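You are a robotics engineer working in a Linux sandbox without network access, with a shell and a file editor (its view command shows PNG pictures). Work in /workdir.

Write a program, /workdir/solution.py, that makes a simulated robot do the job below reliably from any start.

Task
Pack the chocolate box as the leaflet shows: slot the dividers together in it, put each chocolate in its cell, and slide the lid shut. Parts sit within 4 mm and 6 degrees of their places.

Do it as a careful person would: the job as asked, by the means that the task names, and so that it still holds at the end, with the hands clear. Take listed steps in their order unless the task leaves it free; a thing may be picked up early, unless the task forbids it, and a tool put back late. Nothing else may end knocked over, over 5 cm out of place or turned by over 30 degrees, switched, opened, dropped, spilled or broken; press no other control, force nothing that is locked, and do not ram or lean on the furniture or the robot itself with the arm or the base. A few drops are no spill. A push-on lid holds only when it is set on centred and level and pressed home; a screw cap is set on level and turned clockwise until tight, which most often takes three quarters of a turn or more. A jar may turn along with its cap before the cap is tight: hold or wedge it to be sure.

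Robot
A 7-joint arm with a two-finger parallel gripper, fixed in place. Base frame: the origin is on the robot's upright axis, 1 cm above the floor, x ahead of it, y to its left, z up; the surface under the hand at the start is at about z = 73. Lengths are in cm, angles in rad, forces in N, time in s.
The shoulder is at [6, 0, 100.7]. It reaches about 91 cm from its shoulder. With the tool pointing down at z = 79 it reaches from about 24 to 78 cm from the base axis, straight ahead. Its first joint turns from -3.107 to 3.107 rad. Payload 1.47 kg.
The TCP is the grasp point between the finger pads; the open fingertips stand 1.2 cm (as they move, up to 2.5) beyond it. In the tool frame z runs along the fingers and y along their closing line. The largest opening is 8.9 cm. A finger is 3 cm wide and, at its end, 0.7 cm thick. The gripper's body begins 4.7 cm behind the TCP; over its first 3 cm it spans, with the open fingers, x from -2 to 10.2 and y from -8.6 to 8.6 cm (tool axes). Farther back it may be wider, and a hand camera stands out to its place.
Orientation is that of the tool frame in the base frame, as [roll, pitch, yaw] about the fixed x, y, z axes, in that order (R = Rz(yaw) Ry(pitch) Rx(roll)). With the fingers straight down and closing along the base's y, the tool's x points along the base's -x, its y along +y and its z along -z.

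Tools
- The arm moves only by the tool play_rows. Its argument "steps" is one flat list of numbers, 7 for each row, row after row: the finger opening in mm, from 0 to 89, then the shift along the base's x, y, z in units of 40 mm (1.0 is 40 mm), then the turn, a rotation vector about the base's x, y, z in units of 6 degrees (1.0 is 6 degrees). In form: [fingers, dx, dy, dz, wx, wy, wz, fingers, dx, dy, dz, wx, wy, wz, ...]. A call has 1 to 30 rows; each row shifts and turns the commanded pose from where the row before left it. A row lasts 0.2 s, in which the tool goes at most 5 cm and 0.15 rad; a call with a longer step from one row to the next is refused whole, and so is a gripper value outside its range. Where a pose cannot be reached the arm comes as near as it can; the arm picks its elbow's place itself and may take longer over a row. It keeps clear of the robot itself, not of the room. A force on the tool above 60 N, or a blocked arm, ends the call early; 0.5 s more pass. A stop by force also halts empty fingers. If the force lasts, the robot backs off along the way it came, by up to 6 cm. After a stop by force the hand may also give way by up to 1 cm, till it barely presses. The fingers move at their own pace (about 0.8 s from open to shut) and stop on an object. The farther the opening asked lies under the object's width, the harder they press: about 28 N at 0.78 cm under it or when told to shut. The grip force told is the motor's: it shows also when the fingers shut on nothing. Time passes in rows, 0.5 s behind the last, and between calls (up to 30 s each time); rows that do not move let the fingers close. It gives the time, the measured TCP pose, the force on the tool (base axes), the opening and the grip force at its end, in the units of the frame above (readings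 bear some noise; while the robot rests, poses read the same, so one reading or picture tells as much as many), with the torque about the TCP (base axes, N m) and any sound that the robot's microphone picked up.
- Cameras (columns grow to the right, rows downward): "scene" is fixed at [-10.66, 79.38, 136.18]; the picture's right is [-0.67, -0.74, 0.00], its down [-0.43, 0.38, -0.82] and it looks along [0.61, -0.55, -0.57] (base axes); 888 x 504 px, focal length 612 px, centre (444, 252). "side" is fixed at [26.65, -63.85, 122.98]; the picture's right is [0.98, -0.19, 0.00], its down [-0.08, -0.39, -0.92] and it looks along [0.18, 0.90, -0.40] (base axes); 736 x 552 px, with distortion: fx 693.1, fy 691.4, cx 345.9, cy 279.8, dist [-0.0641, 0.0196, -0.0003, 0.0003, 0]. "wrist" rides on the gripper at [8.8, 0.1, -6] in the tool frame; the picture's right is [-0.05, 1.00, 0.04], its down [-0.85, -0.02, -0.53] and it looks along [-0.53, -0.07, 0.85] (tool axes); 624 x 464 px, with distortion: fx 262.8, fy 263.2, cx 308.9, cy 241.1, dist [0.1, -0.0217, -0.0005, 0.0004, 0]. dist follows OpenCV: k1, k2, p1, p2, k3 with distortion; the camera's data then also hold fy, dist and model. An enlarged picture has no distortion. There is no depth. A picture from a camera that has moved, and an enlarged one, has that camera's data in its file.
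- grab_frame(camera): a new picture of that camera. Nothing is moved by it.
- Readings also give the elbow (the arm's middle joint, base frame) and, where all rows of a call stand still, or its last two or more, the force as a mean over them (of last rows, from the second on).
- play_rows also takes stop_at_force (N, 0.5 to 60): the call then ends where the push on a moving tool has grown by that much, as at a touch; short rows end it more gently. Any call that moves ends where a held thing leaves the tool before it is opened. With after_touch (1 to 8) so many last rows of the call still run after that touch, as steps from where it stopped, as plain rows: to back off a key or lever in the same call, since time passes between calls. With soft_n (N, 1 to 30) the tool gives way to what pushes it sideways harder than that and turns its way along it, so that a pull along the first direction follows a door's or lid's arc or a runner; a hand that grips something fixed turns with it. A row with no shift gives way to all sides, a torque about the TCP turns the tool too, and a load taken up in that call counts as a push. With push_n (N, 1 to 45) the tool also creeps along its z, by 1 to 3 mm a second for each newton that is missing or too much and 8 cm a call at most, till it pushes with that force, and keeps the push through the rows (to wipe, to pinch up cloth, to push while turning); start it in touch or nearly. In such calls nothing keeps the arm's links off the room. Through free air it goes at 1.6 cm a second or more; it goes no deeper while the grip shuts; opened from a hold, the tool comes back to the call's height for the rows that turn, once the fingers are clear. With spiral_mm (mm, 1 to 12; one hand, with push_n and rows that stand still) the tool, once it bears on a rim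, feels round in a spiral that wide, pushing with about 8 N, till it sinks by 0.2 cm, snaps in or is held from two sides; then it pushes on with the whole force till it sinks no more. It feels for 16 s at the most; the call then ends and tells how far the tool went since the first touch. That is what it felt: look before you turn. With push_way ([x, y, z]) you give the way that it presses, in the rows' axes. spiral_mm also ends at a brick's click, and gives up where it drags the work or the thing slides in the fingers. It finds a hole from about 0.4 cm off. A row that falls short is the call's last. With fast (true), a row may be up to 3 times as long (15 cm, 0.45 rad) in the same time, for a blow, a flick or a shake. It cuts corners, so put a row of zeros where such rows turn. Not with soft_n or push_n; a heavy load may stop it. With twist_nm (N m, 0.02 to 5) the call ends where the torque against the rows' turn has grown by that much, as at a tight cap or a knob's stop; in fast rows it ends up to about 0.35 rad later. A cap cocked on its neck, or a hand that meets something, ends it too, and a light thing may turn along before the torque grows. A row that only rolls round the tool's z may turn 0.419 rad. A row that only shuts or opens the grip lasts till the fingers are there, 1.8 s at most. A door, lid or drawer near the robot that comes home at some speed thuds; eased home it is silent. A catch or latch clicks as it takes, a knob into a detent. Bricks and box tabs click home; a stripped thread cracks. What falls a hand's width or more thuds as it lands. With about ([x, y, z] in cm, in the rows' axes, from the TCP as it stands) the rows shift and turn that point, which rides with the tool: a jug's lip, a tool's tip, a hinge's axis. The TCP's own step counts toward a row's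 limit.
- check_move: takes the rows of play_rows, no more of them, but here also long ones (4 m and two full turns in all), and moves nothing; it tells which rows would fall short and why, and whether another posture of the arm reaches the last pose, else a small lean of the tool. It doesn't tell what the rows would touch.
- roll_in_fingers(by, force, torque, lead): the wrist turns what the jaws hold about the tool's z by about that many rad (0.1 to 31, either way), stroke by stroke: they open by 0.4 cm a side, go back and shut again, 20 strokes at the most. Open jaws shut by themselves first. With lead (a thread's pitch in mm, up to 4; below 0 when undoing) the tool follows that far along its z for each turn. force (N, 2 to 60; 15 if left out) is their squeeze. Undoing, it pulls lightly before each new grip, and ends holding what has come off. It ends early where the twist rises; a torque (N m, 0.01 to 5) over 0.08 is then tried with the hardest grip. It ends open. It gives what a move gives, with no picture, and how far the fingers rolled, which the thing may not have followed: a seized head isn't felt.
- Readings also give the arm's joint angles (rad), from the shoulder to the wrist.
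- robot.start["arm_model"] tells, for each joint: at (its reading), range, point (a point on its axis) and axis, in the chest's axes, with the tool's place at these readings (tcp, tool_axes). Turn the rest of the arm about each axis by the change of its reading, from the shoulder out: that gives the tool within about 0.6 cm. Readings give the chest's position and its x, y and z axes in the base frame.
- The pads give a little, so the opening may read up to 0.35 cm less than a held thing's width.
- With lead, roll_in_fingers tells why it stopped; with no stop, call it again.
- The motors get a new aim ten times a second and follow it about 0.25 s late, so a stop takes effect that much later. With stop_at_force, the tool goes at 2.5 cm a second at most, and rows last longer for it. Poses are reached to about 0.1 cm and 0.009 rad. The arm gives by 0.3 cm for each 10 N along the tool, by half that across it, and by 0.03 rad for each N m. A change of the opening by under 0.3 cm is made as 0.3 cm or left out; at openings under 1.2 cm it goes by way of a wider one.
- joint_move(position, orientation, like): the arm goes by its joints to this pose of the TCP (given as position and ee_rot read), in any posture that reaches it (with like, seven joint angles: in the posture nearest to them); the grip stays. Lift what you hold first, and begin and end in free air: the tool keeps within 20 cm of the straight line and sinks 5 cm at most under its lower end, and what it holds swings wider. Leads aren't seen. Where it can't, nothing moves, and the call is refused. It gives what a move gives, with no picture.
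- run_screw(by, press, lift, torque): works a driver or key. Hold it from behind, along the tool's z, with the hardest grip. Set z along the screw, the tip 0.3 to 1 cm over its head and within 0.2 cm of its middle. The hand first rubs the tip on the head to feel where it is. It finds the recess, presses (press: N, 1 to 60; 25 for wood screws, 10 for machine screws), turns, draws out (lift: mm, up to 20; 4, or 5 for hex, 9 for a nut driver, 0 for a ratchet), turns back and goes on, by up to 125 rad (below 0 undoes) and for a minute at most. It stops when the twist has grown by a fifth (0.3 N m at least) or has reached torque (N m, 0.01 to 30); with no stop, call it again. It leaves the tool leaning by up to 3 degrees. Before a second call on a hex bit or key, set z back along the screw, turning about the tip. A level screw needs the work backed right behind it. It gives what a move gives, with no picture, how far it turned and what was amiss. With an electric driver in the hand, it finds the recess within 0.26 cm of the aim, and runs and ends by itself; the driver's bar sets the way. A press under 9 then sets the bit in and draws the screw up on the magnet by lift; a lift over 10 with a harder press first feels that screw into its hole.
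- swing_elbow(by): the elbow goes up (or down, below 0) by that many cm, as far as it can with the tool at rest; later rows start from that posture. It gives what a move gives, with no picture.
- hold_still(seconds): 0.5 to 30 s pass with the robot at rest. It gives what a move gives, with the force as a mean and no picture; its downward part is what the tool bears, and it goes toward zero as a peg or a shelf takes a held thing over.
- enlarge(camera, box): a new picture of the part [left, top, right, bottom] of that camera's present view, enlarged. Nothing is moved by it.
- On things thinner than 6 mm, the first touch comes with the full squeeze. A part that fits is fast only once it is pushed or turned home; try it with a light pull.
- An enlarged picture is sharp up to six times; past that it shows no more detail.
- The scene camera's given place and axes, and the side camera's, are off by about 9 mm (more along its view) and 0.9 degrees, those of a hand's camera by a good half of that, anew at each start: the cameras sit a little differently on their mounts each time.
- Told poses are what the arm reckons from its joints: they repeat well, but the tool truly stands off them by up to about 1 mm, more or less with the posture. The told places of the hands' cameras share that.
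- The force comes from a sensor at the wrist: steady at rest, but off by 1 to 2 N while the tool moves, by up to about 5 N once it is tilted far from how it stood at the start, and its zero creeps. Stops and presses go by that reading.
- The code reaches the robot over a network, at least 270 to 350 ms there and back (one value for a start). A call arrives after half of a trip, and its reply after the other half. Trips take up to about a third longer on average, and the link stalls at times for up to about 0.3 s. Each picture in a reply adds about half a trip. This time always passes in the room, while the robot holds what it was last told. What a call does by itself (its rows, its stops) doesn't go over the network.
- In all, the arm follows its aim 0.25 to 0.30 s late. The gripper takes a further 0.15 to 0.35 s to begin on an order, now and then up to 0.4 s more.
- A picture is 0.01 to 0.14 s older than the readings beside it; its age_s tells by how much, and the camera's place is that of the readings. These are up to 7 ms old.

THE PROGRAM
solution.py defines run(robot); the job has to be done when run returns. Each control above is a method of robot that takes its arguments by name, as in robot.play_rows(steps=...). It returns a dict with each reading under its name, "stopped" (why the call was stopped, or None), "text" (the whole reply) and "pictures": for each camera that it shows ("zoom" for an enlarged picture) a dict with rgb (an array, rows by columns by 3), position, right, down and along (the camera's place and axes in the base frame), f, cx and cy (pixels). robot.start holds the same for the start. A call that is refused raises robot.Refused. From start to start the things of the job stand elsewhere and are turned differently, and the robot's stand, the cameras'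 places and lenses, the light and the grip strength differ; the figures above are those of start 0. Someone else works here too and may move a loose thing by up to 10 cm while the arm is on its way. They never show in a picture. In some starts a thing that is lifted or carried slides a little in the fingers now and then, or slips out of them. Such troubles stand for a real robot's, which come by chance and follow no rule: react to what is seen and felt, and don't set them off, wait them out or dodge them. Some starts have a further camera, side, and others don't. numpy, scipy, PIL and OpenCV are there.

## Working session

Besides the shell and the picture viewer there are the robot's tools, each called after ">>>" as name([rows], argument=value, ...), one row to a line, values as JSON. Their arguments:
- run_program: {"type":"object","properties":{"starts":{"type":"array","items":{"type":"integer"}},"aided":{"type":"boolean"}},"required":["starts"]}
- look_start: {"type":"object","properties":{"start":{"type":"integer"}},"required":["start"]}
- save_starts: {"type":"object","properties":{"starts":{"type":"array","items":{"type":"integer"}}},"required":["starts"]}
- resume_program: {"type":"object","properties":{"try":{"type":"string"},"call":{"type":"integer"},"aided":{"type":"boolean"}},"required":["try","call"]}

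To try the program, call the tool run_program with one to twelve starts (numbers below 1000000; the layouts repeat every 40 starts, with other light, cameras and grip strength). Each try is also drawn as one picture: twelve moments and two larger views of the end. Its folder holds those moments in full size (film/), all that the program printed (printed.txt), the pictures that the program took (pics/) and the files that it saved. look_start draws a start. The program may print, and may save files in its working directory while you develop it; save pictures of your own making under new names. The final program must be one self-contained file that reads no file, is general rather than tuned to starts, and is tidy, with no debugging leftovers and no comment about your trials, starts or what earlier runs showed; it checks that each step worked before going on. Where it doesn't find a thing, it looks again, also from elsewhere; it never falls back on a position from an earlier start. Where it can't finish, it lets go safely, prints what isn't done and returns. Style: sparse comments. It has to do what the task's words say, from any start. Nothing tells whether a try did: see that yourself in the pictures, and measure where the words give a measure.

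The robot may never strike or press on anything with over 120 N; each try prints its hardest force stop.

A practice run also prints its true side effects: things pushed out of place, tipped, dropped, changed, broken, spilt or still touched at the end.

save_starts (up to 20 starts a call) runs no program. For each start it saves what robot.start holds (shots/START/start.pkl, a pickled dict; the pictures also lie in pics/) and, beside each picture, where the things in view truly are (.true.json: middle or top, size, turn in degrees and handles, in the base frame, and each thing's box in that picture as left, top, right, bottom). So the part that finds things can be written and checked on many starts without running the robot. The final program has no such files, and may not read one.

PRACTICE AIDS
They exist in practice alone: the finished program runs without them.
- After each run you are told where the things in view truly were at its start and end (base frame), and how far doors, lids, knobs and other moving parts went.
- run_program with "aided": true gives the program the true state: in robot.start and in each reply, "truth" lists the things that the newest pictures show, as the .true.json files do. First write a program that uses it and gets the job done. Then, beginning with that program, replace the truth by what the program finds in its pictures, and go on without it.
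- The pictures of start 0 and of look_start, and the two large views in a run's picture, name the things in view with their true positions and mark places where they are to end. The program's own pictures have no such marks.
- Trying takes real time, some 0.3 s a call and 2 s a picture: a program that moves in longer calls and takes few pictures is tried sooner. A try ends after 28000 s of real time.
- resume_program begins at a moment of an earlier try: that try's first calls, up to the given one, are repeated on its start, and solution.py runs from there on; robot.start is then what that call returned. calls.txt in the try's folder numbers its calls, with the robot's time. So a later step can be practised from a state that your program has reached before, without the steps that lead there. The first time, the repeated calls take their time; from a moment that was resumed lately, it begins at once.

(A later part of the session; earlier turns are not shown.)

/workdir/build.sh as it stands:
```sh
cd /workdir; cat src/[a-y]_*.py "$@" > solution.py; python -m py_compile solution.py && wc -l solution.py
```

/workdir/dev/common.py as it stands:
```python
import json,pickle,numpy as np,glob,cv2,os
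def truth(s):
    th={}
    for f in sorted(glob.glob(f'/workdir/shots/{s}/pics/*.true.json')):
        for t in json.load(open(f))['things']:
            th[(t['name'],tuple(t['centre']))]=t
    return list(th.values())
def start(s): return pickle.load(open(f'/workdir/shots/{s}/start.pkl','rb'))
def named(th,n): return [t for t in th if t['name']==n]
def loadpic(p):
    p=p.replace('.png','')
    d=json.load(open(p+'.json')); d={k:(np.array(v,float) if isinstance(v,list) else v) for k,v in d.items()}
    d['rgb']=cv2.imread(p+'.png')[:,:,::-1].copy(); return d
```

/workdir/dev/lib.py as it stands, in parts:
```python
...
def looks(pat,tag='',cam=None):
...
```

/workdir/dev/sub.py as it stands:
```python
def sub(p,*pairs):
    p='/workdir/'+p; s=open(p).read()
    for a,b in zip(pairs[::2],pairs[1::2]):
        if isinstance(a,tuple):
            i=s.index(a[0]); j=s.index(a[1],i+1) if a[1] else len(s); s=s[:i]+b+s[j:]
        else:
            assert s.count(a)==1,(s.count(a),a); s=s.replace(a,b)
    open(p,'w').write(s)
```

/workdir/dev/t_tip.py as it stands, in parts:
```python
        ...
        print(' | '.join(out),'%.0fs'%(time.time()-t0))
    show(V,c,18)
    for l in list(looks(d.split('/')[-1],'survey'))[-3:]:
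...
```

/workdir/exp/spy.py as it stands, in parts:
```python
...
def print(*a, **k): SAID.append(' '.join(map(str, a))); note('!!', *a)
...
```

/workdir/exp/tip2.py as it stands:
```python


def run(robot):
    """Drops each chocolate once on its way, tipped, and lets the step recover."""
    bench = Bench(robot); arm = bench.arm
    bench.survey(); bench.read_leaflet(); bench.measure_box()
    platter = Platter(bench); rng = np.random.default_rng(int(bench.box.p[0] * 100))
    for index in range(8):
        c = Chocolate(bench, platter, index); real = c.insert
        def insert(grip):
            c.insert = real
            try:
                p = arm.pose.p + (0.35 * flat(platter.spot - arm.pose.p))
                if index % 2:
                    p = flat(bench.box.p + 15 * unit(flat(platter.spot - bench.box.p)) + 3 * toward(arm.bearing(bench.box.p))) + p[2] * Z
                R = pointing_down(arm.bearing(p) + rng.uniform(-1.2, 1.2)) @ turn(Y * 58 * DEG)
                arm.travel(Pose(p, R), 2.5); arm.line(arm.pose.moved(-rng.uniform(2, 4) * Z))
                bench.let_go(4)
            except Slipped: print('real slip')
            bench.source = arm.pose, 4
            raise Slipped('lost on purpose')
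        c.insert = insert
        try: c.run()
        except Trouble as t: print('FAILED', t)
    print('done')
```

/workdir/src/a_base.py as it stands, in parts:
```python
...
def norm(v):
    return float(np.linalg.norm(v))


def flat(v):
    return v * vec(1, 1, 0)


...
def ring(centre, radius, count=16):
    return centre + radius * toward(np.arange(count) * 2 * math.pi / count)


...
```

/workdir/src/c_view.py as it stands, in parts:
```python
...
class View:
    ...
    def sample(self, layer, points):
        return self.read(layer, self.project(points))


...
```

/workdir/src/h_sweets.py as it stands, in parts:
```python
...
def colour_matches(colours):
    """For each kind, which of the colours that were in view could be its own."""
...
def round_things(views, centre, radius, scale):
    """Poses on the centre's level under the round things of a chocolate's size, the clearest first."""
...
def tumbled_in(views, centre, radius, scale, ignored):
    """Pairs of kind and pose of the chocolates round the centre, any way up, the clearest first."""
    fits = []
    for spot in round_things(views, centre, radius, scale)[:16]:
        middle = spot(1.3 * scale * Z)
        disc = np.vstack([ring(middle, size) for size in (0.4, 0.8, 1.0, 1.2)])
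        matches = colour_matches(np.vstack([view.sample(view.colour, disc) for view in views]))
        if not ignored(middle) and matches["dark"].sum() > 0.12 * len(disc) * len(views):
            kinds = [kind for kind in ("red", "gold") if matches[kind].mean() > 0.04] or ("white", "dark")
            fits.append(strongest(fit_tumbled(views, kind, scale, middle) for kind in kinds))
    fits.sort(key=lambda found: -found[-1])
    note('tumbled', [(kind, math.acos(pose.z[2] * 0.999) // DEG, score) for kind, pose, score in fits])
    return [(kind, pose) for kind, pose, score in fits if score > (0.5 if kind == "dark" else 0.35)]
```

```bash
cd /workdir && cat src/a_base.py src/b_arm.py; cat exp/spy.py dev/judge.py dev/n.sh; cat dev/lib.py
```

```text
"""Packs the chocolate box: dividers, chocolates as the leaflet's chart shows, then the lid."""
import copy
import itertools
import math
from contextlib import suppress

import cv2
import numpy as np
from scipy import ndimage
from scipy.spatial.transform import Rotation

X, Y, Z = np.eye(3)
DEG = math.pi / 180


class Trouble(Exception):
    """A step that did not work."""


# ---------------------------------------------------------------- geometry

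def vec(*values):
    return np.array(values, float)


def unit(v):
    return v / (np.linalg.norm(v, axis=-1, keepdims=True) + 1e-12)


def norm(v):
    return float(np.linalg.norm(v))


def flat(v):
    return v * vec(1, 1, 0)


def wrap(angle, period=2 * math.pi):
    return (angle + period / 2) % period - period / 2


def heading(v):
    return math.atan2(v[1], v[0])


def toward(angle):
    return np.stack([np.cos(angle), np.sin(angle), np.zeros_like(angle)], -1)


def turn(rotvec):
    return cv2.Rodrigues(np.asarray(rotvec, float))[0]


def turn_of(matrix):
    return Rotation.from_matrix(matrix).as_rotvec()


def turn_between(a, b):
    axis = np.cross(a, b)
    return unit(axis) * math.atan2(norm(axis), a @ b)


def lattice(xs, ys, zs=(0,)):
    return np.array(list(itertools.product(xs, ys, zs)), float)


def ring(centre, radius, count=16):
    return centre + radius * toward(np.arange(count) * 2 * math.pi / count)


class Pose:
    """A rigid placement; `a @ b` chains placements and `a(points)` maps points."""

    def __init__(self, p=(0, 0, 0), R=np.eye(3)):
        self.p, self.R = np.array(p, float), np.array(R, float)
        self.x, self.y, self.z = self.R.T

    def __matmul__(self, other):
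        return Pose(self(other.p), self.R @ other.R)

    def __call__(self, points):
        return np.asarray(points, float) @ self.R.T + self.p

    def inv(self):
        return Pose(-self.p @ self.R, self.R.T)

    def moved(self, shift):
        return Pose(self.p + shift, self.R)

    def nudged(self, six):
        return self @ Pose(six[:3], turn(six[3:6]))

    def reversed(self):
        return self @ level((0, 0, 0), math.pi)

    def gap(self, other):
        return norm(self.p - other.p), norm(turn_of(self.R @ other.R.T))

    def blend(self, other, share):
        return Pose(self.p + share * (other.p - self.p),
                    turn(share * turn_of(other.R @ self.R.T)) @ self.R)

    @property
    def yaw(self):
        return heading(self.x)

    @property
    def tilt(self):
        return math.acos(min(1.0, abs(self.z[2])))


def level(p, yaw):
    return Pose(p, turn(Z * yaw))


def pointing_down(yaw):
    return turn(Z * yaw) @ np.diag([1.0, -1.0, -1.0])


class Outline:
    """Points on a thing's edges, each with a stretch of edge and the way into the thing."""

    def __init__(self, points, along, inward, layer="wood"):
        self.points, self.along, self.inward, self.layer = points, along, inward, layer

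    @classmethod
    def of(cls, edges, spacing=0.6, layer="wood"):
        rows = []
        for start, end, inward in edges:
            span = np.subtract(end, start)
            count = max(2, round(norm(span) / spacing))
            rows += [(start + span * (i + 0.5) / count, span / count, inward) for i in range(count)]
        return cls(*np.array(rows, float).transpose(1, 0, 2), layer)

    def at(self, pose, scale=1.0):
        return Outline(pose(self.points * scale), scale * self.along @ pose.R.T,
                       self.inward @ pose.R.T, self.layer)

    def part(self, keep):
        return Outline(self.points[keep], self.along[keep], self.inward[keep], self.layer)


def mirrored(edges, axis):
    flip = 1 - 2 * axis
    return edges + [tuple(flip * v for v in edge) for edge in edges]


# ---------------------------------------------------------------- the arm

WIDE, HOVER, CARRY = 8.9, 8.8, 10.5
HAND = np.array([(0, 4, 0, 2.2), (0, -4, 0, 2.2), (0, 5.5, -5.5, 3.2), (0, -5.5, -5.5, 3.2),
                 (0, 0, -11, 6.5), (0, 0, -18, 5.5), (0, 0, -26, 7), (10, 0, -7, 3), (-6, 0, -12, 3)])
NO_LOAD = np.zeros((0, 3))


def fingertip(opening):
    """How far the fingertips stand beyond the TCP."""
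    return math.sqrt(5.47 ** 2 - ((opening - 1.9) / 2) ** 2) - 2.97


def finger_room(pose, opening, points):
    """How far the points stay from the fingers."""
    x, y, z = np.moveaxis(pose.inv()(points), -1, 0)
    x, y, z = abs(x), abs(y) - opening / 2, z - fingertip(opening)
    plate = np.max([x - 1.5, y - 0.7, z], 0)
    backing = np.max([x - 0.85, y - 1.35 + np.minimum(z + 3.3, 0), z + 0.75], 0)
    return np.minimum(plate, backing).min(-1)


def grips(tip, width, yaws=(0, math.pi)):
    """Tool poses that put the fingertips at this point of a part, each with the cost of its lean."""
    for yaw, lean in itertools.product(yaws, range(-35, 36, 5)):
        R = pointing_down(yaw) @ turn(Y * lean * DEG)
        yield abs(lean) / 10, Pose(tip - R[:, 2] * fingertip(width), R)


def skewed(pose, degrees):
    """The pose leant across the closing line; a light part follows the pads as it is lifted."""
    return pose @ Pose(2 * Z, turn(X * degrees * DEG)) @ Pose(-2 * Z)


class Slipped(Trouble):
    """The held thing left the fingers."""


class Unreached(Trouble):
    """The arm found no way to a pose."""


class Arm:
    def __init__(self, robot):
        self.robot = robot
        self.update(robot.start)
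        self.shoulder = np.add(robot.start["chest position"], robot.start["arm_model"]["point"][1])
        self.asked = WIDE
        self.table = 74.0
        self.leaflet, self.load = None, NO_LOAD

    def ask(self, control, **arguments):
        try:
            self.update(getattr(self.robot, control)(**arguments))
        except self.robot.Refused as refusal:
            raise Unreached(f"the arm refused a move ({refusal})") from None

    def update(self, reply):
        self.reply, self.opening = reply, reply["opening"]
        self.pose = Pose(reply["position"], Rotation.from_euler("xyz", reply["ee_rot"]).as_matrix())

    def bearing(self, point):
        return heading(point - self.shoulder)

    def radius(self, point):
        return norm(flat(point - self.shoulder))

    def posture(self, pose):
        """With the elbow up: the wrist's distance from the shoulder, its bend and its roll."""
        flange = pose.p - 24.7 * pose.z - self.shoulder
        forearm = flat(flange)
        for _ in range(3):
            side = unit(forearm - pose.z * (forearm @ pose.z))
            wrist = flange - 7.6 * side
            stretch = norm(wrist)
            fold = math.acos(min(1.0, (stretch ** 2 + 35.1 ** 2 - 29.8 ** 2) / (2 * 35.1 * stretch)))
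            pitch = math.asin(wrist[2] / stretch) - fold - 0.222
            forearm = math.cos(pitch) * unit(flat(wrist)) + math.sin(pitch) * Z
        bend = math.asin(pose.z @ np.cross(unit(np.cross(Z, wrist)), forearm) * 0.999)
        return stretch, bend, math.atan2(side @ pose.y, side @ pose.x)

    def room(self, pose):
        """The hand's distance from the leaflet."""
        if self.leaflet is None:
            return 99.0
        frame, span = self.leaflet
        balls = np.vstack([HAND, np.pad(self.load, ((0, 0), (0, 1)))])
        centres = (pose(balls[:, :3]) - frame.p) @ frame.R
        return (np.linalg.norm(centres - np.clip(centres, *span), axis=1) - balls[:, 3]).min()

    def effort(self, *poses):
        """Zero for easy poses, growing for awkward ones, infinite for impossible ones."""
        total = 0.0
        for pose in poses:
            stretch, bend, roll = self.posture(pose)
            room, lowest = self.room(pose), (pose(HAND[2:, :3])[:, 2] - HAND[2:, 3]).min()
            if not (19 < stretch < 64 and self.radius(pose.p) > 26 and bend > 0.25
                    and abs(roll) < 2.75 and room > -1 and lowest > self.table + 3):
                return math.inf
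            total += (max(0, stretch - 60) / 4 + max(0, 24 - stretch) / 5 + 3 * max(0, 0.5 - bend)
                      + max(0, abs(roll) - 2.2) + max(0, 3 - room) ** 2)
        return total

    def play(self, poses, **options):
        """Runs through the poses and tells whether something stopped the arm."""
        for first in range(0, len(poses), 30):
            rows, before = [], self.pose
            for pose in poses[first:first + 30]:
                rows += [10 * self.asked, *(pose.p - before.p) / 4,
                         *turn_of(pose.R @ before.R.T) / (6 * DEG)]
                before = pose
            self.ask("play_rows", steps=[float(v) for v in rows], **options)
            if "left the tool" in (self.reply["stopped"] or ""):
                raise Slipped("the part slipped out of the fingers")
            if self.reply["stopped"] or self.pose.gap(before)[0] > 0.9 or self.pose.gap(before)[1] > 0.03:
                return True
        return False

    def steps(self, start, goal, pace):
        distance, angle = start.gap(goal)
        count = max(1, math.ceil(max(distance / pace, angle / min(0.11, 0.06 * pace))))
        return [start.blend(goal, (i + 1) / count) for i in range(count)]

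    def line(self, goal, pace=2.0):
        if self.play(self.steps(self.pose, goal, pace) + [goal]):
            raise Trouble("the arm was held up")

    def feel(self, goal, force=5.0, pace=0.5):
        """Moves slowly and tells whether it touched something on the way."""
        return self.play(self.steps(self.pose, goal, pace), stop_at_force=force)

    def settle(self, goal, tolerance=0.05, lever=8.0):
        """Small corrections fall in the motors' dead band, so each goes by a short detour."""
        for _ in range(6):
            shift, angle = goal.p - self.pose.p, goal.gap(self.pose)[1]
            if norm(shift * (1, 1, 0.6)) < tolerance and angle * lever < tolerance:
                return
            detour = goal.nudged(vec(0, 0, 0, 0, 0, 0.02)).moved(0.4 * Z)
            self.play(self.steps(self.pose, detour, 2.0) + [goal, goal])
            tolerance *= 1.1

    def weigh(self):
        """The upward force on the resting tool."""
        self.ask("hold_still", seconds=0.8)
        return self.reply["force"][2]

    def jaws(self, opening):
        self.asked = min(max(opening, 0.0), WIDE)
        self.play([self.pose])

    def raised(self, pose, height):
        """The pose lifted to this height over the table, and drawn in if the reach ends."""
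        goal = pose.moved(max(0.0, self.table + height - pose.p[2]) * Z)
        while self.posture(goal)[0] > max(64.4, self.posture(pose)[0]):
            goal = goal.moved(-0.1 * toward(self.bearing(goal.p)))
        return goal

    def rise(self, height, pace=2.0):
        goal = self.raised(self.pose, height)
        if goal.gap(self.pose)[0] > 0.2:
            self.line(goal, pace)

    def route(self, goal, inward, upward, pace):
        """Poses to the goal by a bowed path, along which the wrist never turns through its stop."""
        def angles(pose):
            lean = turn_between(-Z, pose.z)
            own = turn(-Z * self.bearing(pose.p))
            return np.r_[own @ lean, heading(own @ turn(-lean) @ pose.x)]

        def at(share):
            p = self.pose.p + share * (goal.p - self.pose.p)
            bearing = self.bearing(p)
            bow = min(1.0, 2 * math.sin(math.pi * share))
            p = p + bow * (upward * Z - min(inward, self.radius(p) - 34) * toward(bearing))
            mixed = first + share * (last - first)
            return Pose(p, turn(Z * bearing) @ turn(mixed[:3]) @ pointing_down(mixed[3]))

        first, last = angles(self.pose), angles(goal)
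        shares = np.linspace(0, 1, 61)
        fine = [at(share) for share in shares]
        rows = np.cumsum([0] + [max(np.divide(a.gap(b), (pace, 0.03 * pace))) + 1e-9
                                for a, b in zip(fine, fine[1:])])
        count = math.ceil(rows[-1]) + 2
        speeds = np.minimum(1, np.minimum(np.arange(1, count + 1), np.arange(count, 0, -1)) / 2.5)
        return [at(share) for share in np.interp(np.cumsum(speeds) / speeds.sum(), rows / rows[-1], shares)]

    def travel(self, goal, pace=3.7):
        needed = min(2.0, self.room(self.pose), self.room(goal)) - 0.3
        for inward, upward in ((0, 0), (4, 0), (9, 0), (15, 4), (24, 8)):
            path = self.route(goal, inward, upward, pace)
            if all(self.room(pose) > needed and self.posture(pose)[0] < 64.5 for pose in path):
                break
        if self.play(path + [goal]):
            if self.reply["stopped"]:
                raise Trouble("the arm met something on its way")
            self.unwind(goal)
        self.lift_elbow(6)

    def unwind(self, goal):
        """Goes to the goal by the joints, well above the table, ending with the elbow up."""
        note('!! unwind', self.reply['joint angles'])
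        self.rise(CARRY + 7)
        high = self.raised(goal, CARRY + 7)
        self.ask("joint_move", position=high.p.tolist(),
                 orientation=Rotation.from_matrix(high.R).as_euler("xyz").tolist(),
                 like=[self.bearing(high.p), 0.3, 0, 1.6, 0, 1.2, -self.posture(high)[2]])
        self.line(goal)

    def lift_elbow(self, allowed):
        """Brings the elbow back up once it hangs this far to one side."""
        across = unit(np.cross(Z, self.pose.p - 24.7 * self.pose.z - self.shoulder))
        if abs(across @ (self.reply["elbow"] - self.shoulder)) > allowed:
            with suppress(Trouble):
                self.ask("swing_elbow", by=15)




import pickle, traceback, sys
real_run = run
LOOKS, BENCH = [], []
class Spy:
    def __init__(s, robot): s.r = robot; s.start = robot.start; s.Refused = robot.Refused
    def __getattr__(s, name):
        def call(**k):
            r = getattr(s.r, name)(**k)
            CALLS.append(dict({a: b for a, b in r.items() if a != 'pictures'}, name=name, args=k))
            return r
        return call
def _init(self, robot, old=Bench.__init__):
    old(self, robot); BENCH.append(self)
Bench.__init__ = _init
def _look(self, points=None, name='wrist', old=Eyes.look):
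    v = old(self, points, name); b = BENCH[0]; f = sys._getframe(1); tags = []; step = ''
    while f:
        tags.append(f.f_code.co_qualname)
        if isinstance(f.f_locals.get('self'), Step): step = f.f_locals['self'].name
        f = f.f_back
    pr = lambda p: p and (p.p, p.R)
    LOOKS.append(dict(call=len(CALLS), cam=name, tags=tags[:7], step=step, pose=pr(v.pose), hidden=cv2.imencode('.png', v.hidden)[1], box=pr(b.box), scale=b.scale,
                      tool=pr(b.arm.pose), table=b.arm.table, kinds=b.kinds, fix={k: pr(p) for k, p in self.correction.items()}, leaflet=b.arm.leaflet and (pr(b.arm.leaflet[0]), b.arm.leaflet[1])))
    return v
Eyes.look = _look
import builtins
SAID = []
def print(*a, **k): SAID.append(' '.join(map(str, a))); note('!!', *a)
def run(robot):
    try: real_run(Spy(robot))
    except Exception: print(traceback.format_exc()[-900:])
    builtins.print(len(SAID) - 1, 'troubles;', SAID[-1])
    open('notes.txt', 'w').write('\n'.join(NOTES) + '\n'); pickle.dump(CALLS, open('calls.pkl', 'wb')); pickle.dump(LOOKS, open('looks.pkl', 'wb'))
from lib import *
def judge(th,kinds):
    b=named(th,'chocolate box')
    if not b: return 'no box'
    b=b[0]; s=max(b['size'])/19.6; box=level(vec(*b['centre'])-2.35*s*Z,b['yaw']*DEG); inv=box.inv(); out=[]
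    def err(name,p,yaw=None):
        c=[(norm(inv(vec(*t['centre']))-p),max(t['tilt'],0 if yaw is None else abs(wrap((t['yaw']-b['yaw']-yaw)*DEG,math.pi))/DEG)) for t in th if t['name'].startswith(name)]
        return min(c,default=(99,99))
    d=[err('long',s*vec(0,0,1.9),0)]+[err('short',s*vec(x,0,1.9),90) for x in SLOTS]
    H=dict(dark=1.3,gold=1.47,white=1.1,red=1.17)
    c=[err(k,s*(cell+H[k]*Z)) for k,cell in zip(kinds,CELLS)]
    l=[err('sliding',s*vec(.325,0,4.72),0)]
    m=[np.max(x,0) for x in (d,c,l)]
    return ('OK  ' if all(a<.4 and t<=6 for a,t in m) else 'BAD ')+' '.join('%s %.2f/%d'%(n,*v) for n,v in zip(('div','choc','lid'),m))
if __name__=='__main__':
  for d in sorted(glob.glob('/workdir/runs/%s*'%sys.argv[1])):
    C=pickle.load(open(d+'/calls.pkl','rb')); K=pickle.load(open(d+'/looks.pkl','rb'))
    th=C[K[-1]['call']-1].get('truth') if K else None
    print(d.split('/')[-1],judge(th,K[-1]['kinds']) if th and K[-1]['kinds'] else '')
    N=[x.strip() for x in open(d+'/notes.txt') if ('!!' in x or 'searched' in x or ' blocked [' in x or 'dragged' in x) and 'is packed' not in x]
    for x in N[:int(sys.argv[2]) if len(sys.argv)>2 else 5]: print('    ',x[:130])
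for d in /workdir/runs/$1*; do echo $d | cut -d/ -f4; grep -v -E ' box [01]|divider( [123])? 0\.[0-4]| at \[|aligned|calibration|touch| lower | grip \[| hover |lost on purpose|took 0.[23]| gap |scooped 0.[23]| dividers | rest | laid | scoop ' $d/notes.txt | cut -c1-150; done
import sys,glob,time
for f in sorted(glob.glob('/workdir/src/[a-y]_*.py')): exec(compile(open(f).read(),f,'exec'))
from common import *
def sheet(ims,nc,out='/workdir/viz/m.png'):
    rows=[]
    for i in range(0,len(ims),nc):
        H=max(m.shape[0] for m in ims[i:i+nc]); rows.append(np.hstack([np.pad(m,((0,H-m.shape[0]+3),(0,3),(0,0))) for m in ims[i:i+nc]]))
    W=max(r.shape[1] for r in rows); cv2.imwrite(out,np.vstack([np.pad(r,((0,0),(0,W-r.shape[1]),(0,0))) for r in rows]))
def draw(v,pts=(),text='',w=480,crop=None):
    im=v.rgb[:,:,::-1].copy(); o=vec(0,0)
    if crop is not None:
        u=v.project(np.array(crop)); a=np.clip(u.min(0),0,v.size-9).astype(int); b=np.clip(u.max(0),a+8,v.size).astype(int); im=im[a[1]:b[1],a[0]:b[0]]; o=a
    k=w/max(im.shape[1],im.shape[0]); im=cv2.resize(im,None,fx=k,fy=k,interpolation=cv2.INTER_AREA if k<1 else cv2.INTER_CUBIC)
    for i,P in enumerate(pts):
        for u in (v.project(np.array(P).reshape(-1,3))-o+.5)*k-.5:
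            if abs(u).max()<5000: cv2.circle(im,tuple(int(round(c*8)) for c in u),9,[(255,0,0),(0,0,255),(255,0,255),(255,255,0),(0,255,0)][i%5],-1,cv2.LINE_AA,3)
    cv2.putText(im,str(text),(3,14),0,.5,(0,0,255),1,cv2.LINE_AA); return im
def ortho(v,pose,xr,yr,ppc,text=''):
    xs=np.arange(xr[0],xr[1],1/ppc); ys=np.arange(yr[1],yr[0],-1/ppc)
    im=np.nan_to_num(v.sample(v.rgb.astype(np.float32),pose(xs[None,:,None]*X+ys[:,None,None]*Y)))[:,:,::-1].astype(np.uint8).copy()
    cv2.putText(im,str(text),(3,14),0,.5,(0,0,255),1,cv2.LINE_AA); return im
def logs():
    for f in ['/workdir/runs/010_start1/log.pkl']+sorted(glob.glob('/workdir/runs/011_*/log.pkl'),key=lambda f:int(f.split('start')[1].split('/')[0])):
        s=int(f.split('start')[1].split('/')[0]); yield s,pickle.load(open(f,'rb'))
def views(log,tag,fix=Pose()): return [View(l['pic'],fix) for l in log if l['tag']==tag]
np.set_printoptions(suppress=True,linewidth=170,precision=3,legacy='1.25')
def cal(s):
    c=pickle.load(open('/workdir/dev/cal.pkl','rb'))[s]; return Pose(c[0],c[1]),Pose(c[2],c[3]),c[4]
class L: pass
def looks(pat,tag='',cam=None):
    for d in sorted(sum([glob.glob('/workdir/runs/%s*/looks.pkl'%p if 'start' not in p else '/workdir/runs/%s/looks.pkl'%p) for p in pat.split(',')],[])):
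        d=d[:-10]; C=pickle.load(open(d+'/calls.pkl','rb')); K=pickle.load(open(d+'/looks.pkl','rb'))
        P=sorted([p for p in glob.glob(d+'/pics/*.png')],key=lambda p:int(os.path.basename(p).split('_')[0]))[-len(K):]
        for k,p in zip(K,P):
            if all(any(t in x for x in k['tags']) for t in tag.split('+')) and cam in (None,k['cam']):
                l=L(); l.__dict__.update(k); l.run=d.split('/')[-1]; l.path=p
                l.view=View(loadpic(p)).placed(Pose(*k['pose'])); l.view.hidden=cv2.imdecode(k['hidden'],0)
                l.box=k['box'] and Pose(*k['box']); l.tool=Pose(*k['tool']); l.truth=C[k['call']-1].get('truth',[]); yield l
```

```bash
cd /workdir/dev && cat > t_tip2.py <<'E'
from lib import *
import lib; lib.DEBUG=1
for d in sorted(glob.glob('/workdir/runs/051*')):
    Ls=list(looks(d.split('/')[-1],'look_twice'))[-4:]; V=[l.view for l in Ls]; s=Ls[0].scale
    T={tuple(t['centre']):t for l in Ls for t in l.truth if 'praline' in t['name'] or 'truffle' in t['name']}
    c=flat(np.mean(list(T),0))+(Ls[0].table+.6*s-.2)*Z
    for spot in round_things(V,c,18,s)[:16]:
        m=spot(1.3*s*Z); t=min(T.values(),key=lambda t:norm(flat(t['centre']-m)))
        out=[]
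        for sizes in ((0.4, 0.8, 1.0, 1.2),(0.5,0.9,1.15,1.35)):
            disc=np.vstack([ring(m,r) for r in sizes]); M=colour_matches(np.vstack([v.sample(v.colour,disc) for v in V]))
            out.append(' '.join('%s %.3f'%(k[0],M[k].mean()) for k in M))
        if M['dark'].mean()>.1: print(t['name'][:5]+str(t['tilt']) if norm(flat(t['centre']-m))<1.3 else '-', '%.2f'%norm(flat(t['centre']-m)), ' | '.join(out))
E
OMP_NUM_THREADS=1 OPENBLAS_NUM_THREADS=1 python t_tip2.py
```

```text
dark 0 0.20 r 0.000 g 0.000 w 0.055 d 0.945 | r 0.000 g 0.000 w 0.043 d 0.902
dark 0 0.05 r 0.000 g 0.000 w 0.059 d 0.926 | r 0.000 g 0.000 w 0.031 d 0.910
red f79 0.10 r 0.793 g 0.000 w 0.012 d 0.199 | r 0.715 g 0.000 w 0.031 d 0.277
gold 129 0.31 r 0.000 g 0.008 w 0.000 d 0.992 | r 0.000 g 0.031 w 0.012 d 0.957
gold 79 0.38 r 0.000 g 0.441 w 0.031 d 0.516 | r 0.000 g 0.430 w 0.043 d 0.508
white94 0.23 r 0.000 g 0.000 w 0.504 d 0.504 | r 0.000 g 0.000 w 0.527 d 0.434
white94 0.38 r 0.000 g 0.000 w 0.266 d 0.695 | r 0.000 g 0.000 w 0.355 d 0.598
gold 0 0.17 r 0.000 g 0.875 w 0.004 d 0.305 | r 0.000 g 0.742 w 0.074 d 0.336
red f79 0.17 r 0.645 g 0.000 w 0.012 d 0.320 | r 0.559 g 0.000 w 0.066 d 0.359
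dark 0 0.17 r 0.000 g 0.000 w 0.051 d 0.977 | r 0.000 g 0.000 w 0.105 d 0.934
dark 0 0.38 r 0.000 g 0.000 w 0.031 d 0.984 | r 0.000 g 0.000 w 0.094 d 0.922
red f0 0.14 r 0.793 g 0.000 w 0.035 d 0.172 | r 0.637 g 0.000 w 0.098 d 0.242
gold 0 0.02 r 0.000 g 0.887 w 0.031 d 0.355 | r 0.000 g 0.785 w 0.090 d 0.332
white79 0.15 r 0.000 g 0.000 w 0.500 d 0.508 | r 0.000 g 0.000 w 0.527 d 0.492
- 9.00 r 0.000 g 0.000 w 0.110 d 0.093 | r 0.000 g 0.000 w 0.082 d 0.129
gold 129 0.36 r 0.000 g 0.121 w 0.000 d 0.965 | r 0.000 g 0.121 w 0.008 d 0.934
red f0 0.08 r 0.898 g 0.000 w 0.000 d 0.082 | r 0.766 g 0.000 w 0.000 d 0.207
dark 79 0.40 r 0.000 g 0.000 w 0.016 d 0.938 | r 0.000 g 0.000 w 0.020 d 0.902
red f95 0.17 r 0.621 g 0.000 w 0.008 d 0.383 | r 0.559 g 0.000 w 0.027 d 0.453
dark 79 0.15 r 0.000 g 0.000 w 0.000 d 0.973 | r 0.000 g 0.000 w 0.008 d 0.914
gold 129 0.23 r 0.000 g 0.059 w 0.000 d 0.996 | r 0.000 g 0.070 w 0.000 d 0.945
white0 0.47 r 0.000 g 0.000 w 0.883 d 0.121 | r 0.000 g 0.000 w 0.879 d 0.125
white0 0.33 r 0.000 g 0.000 w 0.812 d 0.191 | r 0.000 g 0.000 w 0.855 d 0.148
```

```bash
cd /workdir && python - <<'E'
import sys; sys.path.insert(0,'dev')
from sub import sub
sub('src/h_sweets.py','(0.4, 0.8, 1.0, 1.2)','(0.5, 0.9, 1.15, 1.35)','.mean() > 0.04]','.mean() > 0.018]')
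E
cd dev; sed -i 's/show(V,c,18)/show(V,c-.2*Z,18); print([(t["name"][:4],t["tilt"]) for t in T.values()]); continue/' t_tip.py; OMP_NUM_THREADS=1 OPENBLAS_NUM_THREADS=1 python t_tip.py; cd ..; bash build.sh exp/tip2.py exp/spy.py
```

```text
#0 tumbled [[dark 2.00 0.87] [dark 2.00 0.87] [red 79.00 0.85] [white 91.00 0.66] [gold 128.00 0.63] [gold 80.00 0.59] [white 95.00 0.45]]
[('dark', 0), ('gold', 129), ('whit', 94), ('red ', 79), ('whit', 94), ('red ', 0), ('dark', 0), ('gold', 79)]
#0 tumbled [[dark 2.00 0.94] [dark 2.00 0.90] [gold 2.00 0.63] [gold 2.00 0.62] [white 80.00 0.57] [red 2.00 0.56] [red 87.00 0.55]]
[('dark', 0), ('gold', 0), ('whit', 79), ('red ', 0), ('whit', 0), ('red ', 79), ('dark', 0), ('gold', 0)]
#0 tumbled [[red 2.00 0.85] [dark 80.00 0.84] [dark 79.00 0.77] [red 95.00 0.75] [gold 129.00 0.68] [gold 129.00 0.62] [white 2.00 0.57] [white 2.00 0.51]]
[('dark', 79), ('gold', 129), ('whit', 0), ('red ', 95), ('whit', 0), ('red ', 0), ('dark', 79), ('gold', 129)]
2430 solution.py
```

>>> run_program(starts=[150,51,8], aided=true)

```text
start 150: the program ran to its end; ended at 1570 s after 727 calls; force stops 0; side effects: none; picture: runs/052_start150/film.png
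truly, at the start (base frame, cm): chocolate box middle [38.1, 39.6, 75.8], turned 7.0 degrees; long divider middle [8.5, 55.9, 75.5], turned 37.0 degrees; short divider middle [9.2, 52.7, 75.5], turned -151.0 degrees; short divider middle [10.1, 50.5, 75.5], turned -149.0 degrees; short divider middle [12.0, 47.2, 75.5], turned -149.0 degrees; dark chocolate truffle middle [48.9, 16.1, 75.4], turned 171.0 degrees; gold foil praline middle [49.0, 21.1, 75.6], turned 39.0 degrees; white chocolate praline middle [60.6, 7.7, 75.2], turned -59.0 degrees; red foil praline middle [44.7, 16.0, 75.3], turned -88.0 degrees; white chocolate praline middle [50.6, 9.9, 75.2], turned -79.0 degrees; red foil praline middle [57.3, 12.1, 75.3], turned 121.0 degrees; dark chocolate truffle middle [53.4, 18.1, 75.4], turned -180.0 degrees; gold foil praline middle [52.6, 4.1, 75.6], turned 169.0 degrees; sliding lid middle [64.4, 31.8, 75.7], turned 26.0 degrees; divider block middle [9.1, 52.1, 74.2], turned -59.0 degrees; chocolate box leaflet middle [52.3, 63.5, 87.1], turned -46.0 degrees
truly, at the end (base frame, cm): chocolate box middle [36.0, 43.6, 75.8], turned -23.0 degrees; long divider middle [8.5, 55.9, 75.5], turned 37.0 degrees; short divider middle [9.2, 52.7, 75.5], turned -151.0 degrees; short divider middle [10.1, 50.5, 75.5], turned -149.0 degrees; short divider middle [12.0, 47.2, 75.5], turned -149.0 degrees; dark chocolate truffle middle [30.6, 48.5, 75.3], turned -96.0 degrees; gold foil praline middle [53.5, 17.7, 75.6], turned 137.0 degrees; white chocolate praline middle [60.6, 7.7, 75.2], turned -59.0 degrees; red foil praline middle [44.6, 15.9, 75.3], turned -89.0 degrees; white chocolate praline middle [39.0, 44.8, 75.0], turned 71.0 degrees; red foil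 praline middle [43.3, 43.1, 75.1], turned -1.0 degrees; dark chocolate truffle middle [42.2, 30.9, 74.9], turned -52.0 degrees; gold foil praline middle [34.8, 46.7, 75.4], turned -119.0 degrees; sliding lid middle [64.4, 31.8, 75.7], turned 26.0 degrees; divider block middle [9.1, 52.1, 74.2], turned -59.0 degrees; chocolate box leaflet middle [52.3, 63.5, 87.1], turned -46.0 degrees
43 troubles; done

start 51: the program ran to its end; ended at 2164 s after 963 calls; force stops 0; side effects: none; picture: runs/052_start51/film.png
truly, at the start (base frame, cm): chocolate box middle [51.6, 42.6, 75.8], turned 84.0 degrees; long divider middle [31.5, 61.6, 75.5], turned 17.0 degrees; short divider middle [35.7, 59.5, 75.5], turned -166.0 degrees; short divider middle [34.1, 56.7, 75.5], turned -160.0 degrees; short divider middle [34.3, 54.5, 75.5], turned -154.0 degrees; dark chocolate truffle middle [62.7, 4.0, 75.4], turned -128.0 degrees; gold foil praline middle [68.9, 8.6, 75.5], turned 134.0 degrees; white chocolate praline middle [57.4, 15.5, 75.1], turned -69.0 degrees; red foil praline middle [54.0, 17.9, 75.2], turned 32.0 degrees; white chocolate praline middle [58.7, 9.7, 75.1], turned 34.0 degrees; red foil praline middle [60.0, 19.2, 75.2], turned -155.0 degrees; dark chocolate truffle middle [56.8, 23.7, 75.4], turned -129.0 degrees; gold foil praline middle [63.5, 14.1, 75.5], turned -86.0 degrees; sliding lid middle [77.1, 19.2, 75.8], turned 137.0 degrees
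truly, at the end (base frame, cm): chocolate box middle [51.5, 42.6, 75.8], turned 144.0 degrees; long divider middle [31.5, 61.6, 75.5], turned 17.0 degrees; short divider middle [35.7, 59.5, 75.5], turned -166.0 degrees; short divider middle [34.1, 56.7, 75.5], turned -160.0 degrees; short divider middle [34.3, 54.5, 75.5], turned -154.0 degrees; dark chocolate truffle middle [67.7, 31.8, 74.9], turned -97.0 degrees; gold foil praline middle [58.5, 9.7, 75.5], turned 89.0 degrees; white chocolate praline middle [48.3, 42.0, 75.0], turned 1.0 degrees; red foil praline middle [54.1, 17.9, 75.2], turned 32.0 degrees; white chocolate praline middle [58.1, 40.3, 75.0], turned 79.0 degrees; red foil praline middle [44.9, 44.6, 75.1], turned -102.0 degrees; dark chocolate truffle middle [55.6, 36.8, 75.3], turned -55.0 degrees; gold foil praline middle [52.0, 39.4, 75.4], turned -37.0 degrees; sliding lid middle [77.1, 19.2, 75.8], turned 137.0 degrees; chocolate platter middle [60.5, 14.5, 73.8], turned -58.0 degrees; chocolate box leaflet middle [83.4, 47.1, 87.1], turned -63.0 degrees
38 troubles; done

start 8: the program ran to its end; ended at 1744 s after 697 calls; force stops 0; side effects: none; picture: runs/052_start8/film.png
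truly, at the start (base frame, cm): chocolate box middle [24.9, 54.3, 76.7], turned 21.0 degrees; long divider middle [-2.5, 70.1, 76.3], turned 47.0 degrees; short divider middle [-1.5, 68.2, 76.3], turned -136.0 degrees; short divider middle [0.1, 66.4, 76.3], turned -136.0 degrees; short divider middle [4.3, 61.2, 76.3], turned -133.0 degrees; dark chocolate truffle middle [37.3, 29.9, 76.2], turned 104.0 degrees; gold foil praline middle [49.4, 23.8, 76.4], turned -28.0 degrees; white chocolate praline middle [41.5, 26.5, 76.0], turned 149.0 degrees; red foil praline middle [54.4, 19.2, 76.1], turned -111.0 degrees; white chocolate praline middle [56.6, 22.8, 76.0], turned -174.0 degrees; red foil praline middle [46.5, 30.8, 76.1], turned 107.0 degrees; dark chocolate truffle middle [42.2, 36.8, 76.2], turned 8.0 degrees; gold foil praline middle [53.4, 26.9, 76.4], turned 84.0 degrees; sliding lid middle [59.6, 47.0, 76.5], turned -75.0 degrees; divider block middle [-0.2, 66.9, 75.1], turned -46.0 degrees
truly, at the end (base frame, cm): chocolate box middle [26.8, 54.3, 76.7], turned -19.0 degrees; long divider middle [-2.5, 70.1, 76.3], turned 47.0 degrees; short divider middle [-1.5, 68.2, 76.3], turned -136.0 degrees; short divider middle [0.1, 66.4, 76.3], turned -136.0 degrees; short divider middle [4.3, 61.2, 76.3], turned -133.0 degrees; dark chocolate truffle middle [37.3, 29.9, 76.2], turned 104.0 degrees; gold foil praline middle [48.7, 23.9, 76.4], turned -31.0 degrees; white chocolate praline middle [29.6, 55.8, 75.9], turned 159.0 degrees; red foil praline middle [51.4, 23.3, 76.1], turned -99.0 degrees; white chocolate praline middle [56.7, 22.8, 76.0], turned -174.0 degrees; red foil praline middle [33.8, 54.2, 76.0], turned 144.0 degrees; dark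 chocolate truffle middle [42.2, 36.8, 76.2], turned 8.0 degrees; gold foil praline middle [51.0, 26.8, 76.1], turned 139.0 degrees; sliding lid middle [59.6, 47.0, 76.5], turned -75.0 degrees; divider block middle [-0.2, 66.9, 75.1], turned -46.0 degrees; chocolate box leaflet middle [32.8, 76.9, 87.9], turned -31.0 degrees
62 troubles; done
```

```bash
cd /workdir && bash dev/n.sh 052_start150 | grep -v -E 'sweets|took 2' | cut -c1-170 | head -130
```

```text
052_start150
#30 box searched 1.00 [-2.22 -9.57 0.000]
#32 moving box [0.24 13.55 -0.012] -29.84 0.70
#36 took 0.80 0.74 27.60 [-0.05 -0.015 -0.016]
#62 Chocolate 1 (red) 0.15 False [0.58 0.64 0.000]
#71 tumbled [[dark 2.00 0.91] [dark 2.00 0.90] [gold 2.00 0.78] [red 78.00 0.71]]
#71 stand up red 78.53 [61.11 13.69 74.78] 22.00 50.00 [57.25 13.20 77.48]
#83 Chocolate 1 (red) 0.14 False [0.60 0.64 0.000]
#91 tumbled [[dark 2.00 0.87] [dark 2.00 0.83] [gold 2.00 0.80] [gold 2.00 0.76]]
#104 drop [0.04 0.02 -0.03] None 7.80 0.20 1.62 0.90
#108 Chocolate 1 (red) 1.00 True [0.05 0.06 0.000]
#125 Chocolate 2 (white) 0.07 False [0.04 0.64 0.000]
#134 tumbled [[dark 2.00 0.87] [dark 2.00 0.76]]
#147 drop [-0.010 -0.07 -0.03] None 5.90 -0.10 1.50 0.05
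#151 Chocolate 2 (white) 1.00 True [-0.04 -0.04 0.000]
#169 Chocolate 3 (gold) 0.05 False [-0.13 0.64 0.000]
#179 tumbled [[dark 2.00 0.84] [dark 2.00 0.83] [gold 2.00 0.72]]
#189 drop [-0.04 -0.014 0.019] None 7.10 -0.20 1.74 0.09
#193 Chocolate 3 (gold) 1.00 True [-0.04 0.03 0.000]
#210 Chocolate 4 (dark) 0.09 False [-0.55 0.63 0.000]
#218 tumbled [[dark 82.00 0.81] [dark 2.00 0.74]]
#218 stand up dark 82.34 [43.51 30.03 74.90] 15.00 50.00 [46.57 33.55 77.10]
#230 Chocolate 4 (dark) 0.07 False [-0.61 0.65 0.000]
#238 tumbled [[dark 2.00 0.85] [red 2.00 0.70] [dark 2.00 0.66]]
#249 drop [-0.03 0.015 0.03] None 6.50 0.40 1.82 0.89
#253 Chocolate 4 (dark) 1.00 True [-0.12 0.06 0.000]
#271 Chocolate 5 (gold) 0.21 False [0.58 -0.62 0.000]
#280 tumbled [[dark 2.00 0.77] [gold 84.00 0.67] [white 85.00 0.29]]
#280 stand up gold 84.64 [46.76 25.38 74.84] 22.00 50.00 [52.74 19.06 77.58]
#283 !! Chocolate 5 (gold): the fingers met something on the way down.
#286 Chocolate 5 (gold) 0.14 False [0.59 -0.52 0.000]
#295 tumbled [[dark 2.00 0.83] [gold 79.00 0.71]]
#295 stand up gold 79.38 [46.80 25.37 74.89] 22.00 50.00 [52.74 19.06 77.50]
#297 !! Chocolate 5 (gold): the fingers met something on the way down.
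#300 Chocolate 5 (gold) 0.20 False [0.63 -0.65 0.000]
#309 tumbled [[dark 2.00 0.83] [gold 79.00 0.72]]
#309 stand up gold 79.62 [46.80 25.35 74.86] 22.00 50.00 [52.74 19.06 77.50]
#312 !! Chocolate 5 (gold): the fingers met something on the way down.
#315 Chocolate 5 (gold) 0.14 False [0.59 -0.49 0.000]
#324 tumbled [[dark 2.00 0.88] [gold 80.00 0.67]]
#324 stand up gold 80.29 [46.80 25.35 74.93] 22.00 50.00 [52.74 19.06 77.51]
#326 !! Chocolate 5 (gold): the fingers met something on the way down.
#329 Chocolate 5 (gold) 0.21 False [0.74 -0.52 0.000]
#337 tumbled [[dark 2.00 0.86] [gold 80.00 0.72]]
#337 stand up gold 80.04 [46.81 25.36 74.89] 22.00 50.00 [52.74 19.06 77.51]
#339 !! Chocolate 5 (gold): the fingers met something on the way down.
#342 Chocolate 5 (gold) 0.14 False [0.71 -0.50 0.000]
#352 tumbled [[dark 2.00 0.86] [gold 80.00 0.68]]
#352 stand up gold 80.42 [46.79 25.37 74.86] 22.00 50.00 [52.74 19.06 77.51]
#354 !! Chocolate 5 (gold): the fingers met something on the way down.
#357 Chocolate 5 (gold) 0.13 False [0.67 -0.53 0.000]
#365 tumbled [[dark 2.00 0.87] [gold 79.00 0.69]]
#365 stand up gold 79.82 [46.80 25.35 74.90] 22.00 50.00 [52.74 19.06 77.50]
#367 !! Chocolate 5 (gold): the fingers met something on the way down.
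#370 Chocolate 5 (gold) 0.15 False [0.64 -0.51 0.000]
#380 tumbled [[dark 2.00 0.83] [gold 79.00 0.71]]
#380 stand up gold 79.62 [46.80 25.36 74.92] 22.00 50.00 [52.74 19.06 77.50]
#390 Chocolate 5 (gold) 0.12 False [0.60 -0.55 0.000]
#390 !! FAILED it did not work after several attempts
#400 tumbled [[gold 2.00 0.72] [white 2.00 0.72] [dark 83.00 0.42]]
#418 Chocolate 6 (dark) 0.05 False [-0.52 -0.28 0.000]
#429 tumbled [[dark 83.00 0.75] [white 97.00 0.06]]
#429 !! Chocolate 6 (dark): the tipped chocolate cannot be got at.
#431 Chocolate 6 (dark) 0.06 False [-0.75 -0.50 0.000]
#442 tumbled [[red 2.00 0.90] [dark 82.00 0.77]]
#442 !! Chocolate 6 (dark): the tipped chocolate cannot be got at.
#444 Chocolate 6 (dark) 0.06 False [-0.36 -0.45 0.000]
#455 tumbled [[dark 82.00 0.77]]
#455 !! Chocolate 6 (dark): the tipped chocolate cannot be got at.
#457 Chocolate 6 (dark) 0.06 False [-0.40 -0.48 0.000]
#468 tumbled [[dark 86.00 0.79] [white 90.00 0.05]]
#468 !! Chocolate 6 (dark): the tipped chocolate cannot be got at.
#470 Chocolate 6 (dark) 0.05 False [-0.69 -0.54 0.000]
#481 tumbled [[dark 88.00 0.79] [white 83.00 0.06]]
#481 !! Chocolate 6 (dark): the tipped chocolate cannot be got at.
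#483 Chocolate 6 (dark) 0.04 False [0.41 -0.47 0.000]
#494 tumbled [[dark 82.00 0.80]]
#494 !! Chocolate 6 (dark): the tipped chocolate cannot be got at.
#496 Chocolate 6 (dark) 0.05 False [0.72 -0.52 0.000]
#507 tumbled [[dark 87.00 0.78] [white 99.00 0.06]]
#507 !! Chocolate 6 (dark): the tipped chocolate cannot be got at.
#509 Chocolate 6 (dark) 0.05 False [0.67 -0.51 0.000]
#520 tumbled [[dark 82.00 0.78] [white 94.00 0.05]]
#520 !! Chocolate 6 (dark): the tipped chocolate cannot be got at.
#522 Chocolate 6 (dark) 0.04 False [0.58 -0.52 0.000]
#522 !! FAILED it did not work after several attempts
#533 tumbled [[dark 82.00 0.75]]
#533 !! Chocolate 7 (red): the tipped chocolate cannot be got at.
#534 !! unwind [1.86 1.58 -1.96 1.75 -1.67 -1.65 3.06]
#538 Chocolate 7 (red) 0.06 False [-0.44 -0.45 0.000]
#547 tumbled [[dark 83.00 0.78] [white 164.00 0.05]]
#547 !! Chocolate 7 (red): the tipped chocolate cannot be got at.
#549 Chocolate 7 (red) 0.03 False [-0.63 -0.37 0.000]
#558 tumbled [[red 2.00 0.93] [dark 86.00 0.80]]
#558 !! Chocolate 7 (red): the tipped chocolate cannot be got at.
#560 Chocolate 7 (red) 0.03 False [-0.48 -0.36 0.000]
#569 tumbled [[red 2.00 0.92] [dark 83.00 0.82] [white 85.00 0.06]]
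#569 !! Chocolate 7 (red): the tipped chocolate cannot be got at.
#571 Chocolate 7 (red) 0.05 False [-0.55 -0.36 0.000]
#580 tumbled [[dark 86.00 0.81]]
#580 !! Chocolate 7 (red): the tipped chocolate cannot be got at.
#582 Chocolate 7 (red) 0.03 False [-0.53 -0.30 0.000]
#591 tumbled [[dark 86.00 0.81]]
#591 !! Chocolate 7 (red): the tipped chocolate cannot be got at.
#593 Chocolate 7 (red) 0.02 False [-0.63 -0.43 0.000]
#602 tumbled [[dark 83.00 0.82]]
#602 !! Chocolate 7 (red): the tipped chocolate cannot be got at.
#604 Chocolate 7 (red) 0.02 False [-0.65 -0.31 0.000]
#613 tumbled [[dark 85.00 0.81]]
#613 !! Chocolate 7 (red): the tipped chocolate cannot be got at.
#615 Chocolate 7 (red) 0.06 False [0.28 -0.52 0.000]
#624 tumbled [[red 2.00 0.96] [dark 83.00 0.81]]
#624 !! Chocolate 7 (red): the tipped chocolate cannot be got at.
#626 Chocolate 7 (red) 0.06 False [-0.56 -0.50 0.000]
#626 !! FAILED it did not work after several attempts
#635 tumbled [[dark 87.00 0.83]]
#635 !! Chocolate 8 (white): the tipped chocolate cannot be got at.
#637 Chocolate 8 (white) 0.09 False [-0.57 -0.14 0.000]
#647 tumbled [[dark 83.00 0.81]]
#647 !! Chocolate 8 (white): the tipped chocolate cannot be got at.
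#649 Chocolate 8 (white) 0.17 False [-0.64 -0.48 0.000]
#659 tumbled [[dark 86.00 0.80] [white 93.00 0.05]]
#659 !! Chocolate 8 (white): the tipped chocolate cannot be got at.
#661 Chocolate 8 (white) 0.10 False [0.97 -0.40 0.000]
#670 tumbled [[dark 86.00 0.83] [white 74.00 0.05]]
#670 !! Chocolate 8 (white): the tipped chocolate cannot be got at.
#672 Chocolate 8 (white) 0.13 False [-0.79 -0.52 0.000]
#681 tumbled [[dark 83.00 0.81]]
#681 !! Chocolate 8 (white): the tipped chocolate cannot be got at.
#683 Chocolate 8 (white) 0.14 False [-0.78 -0.59 0.000]
```

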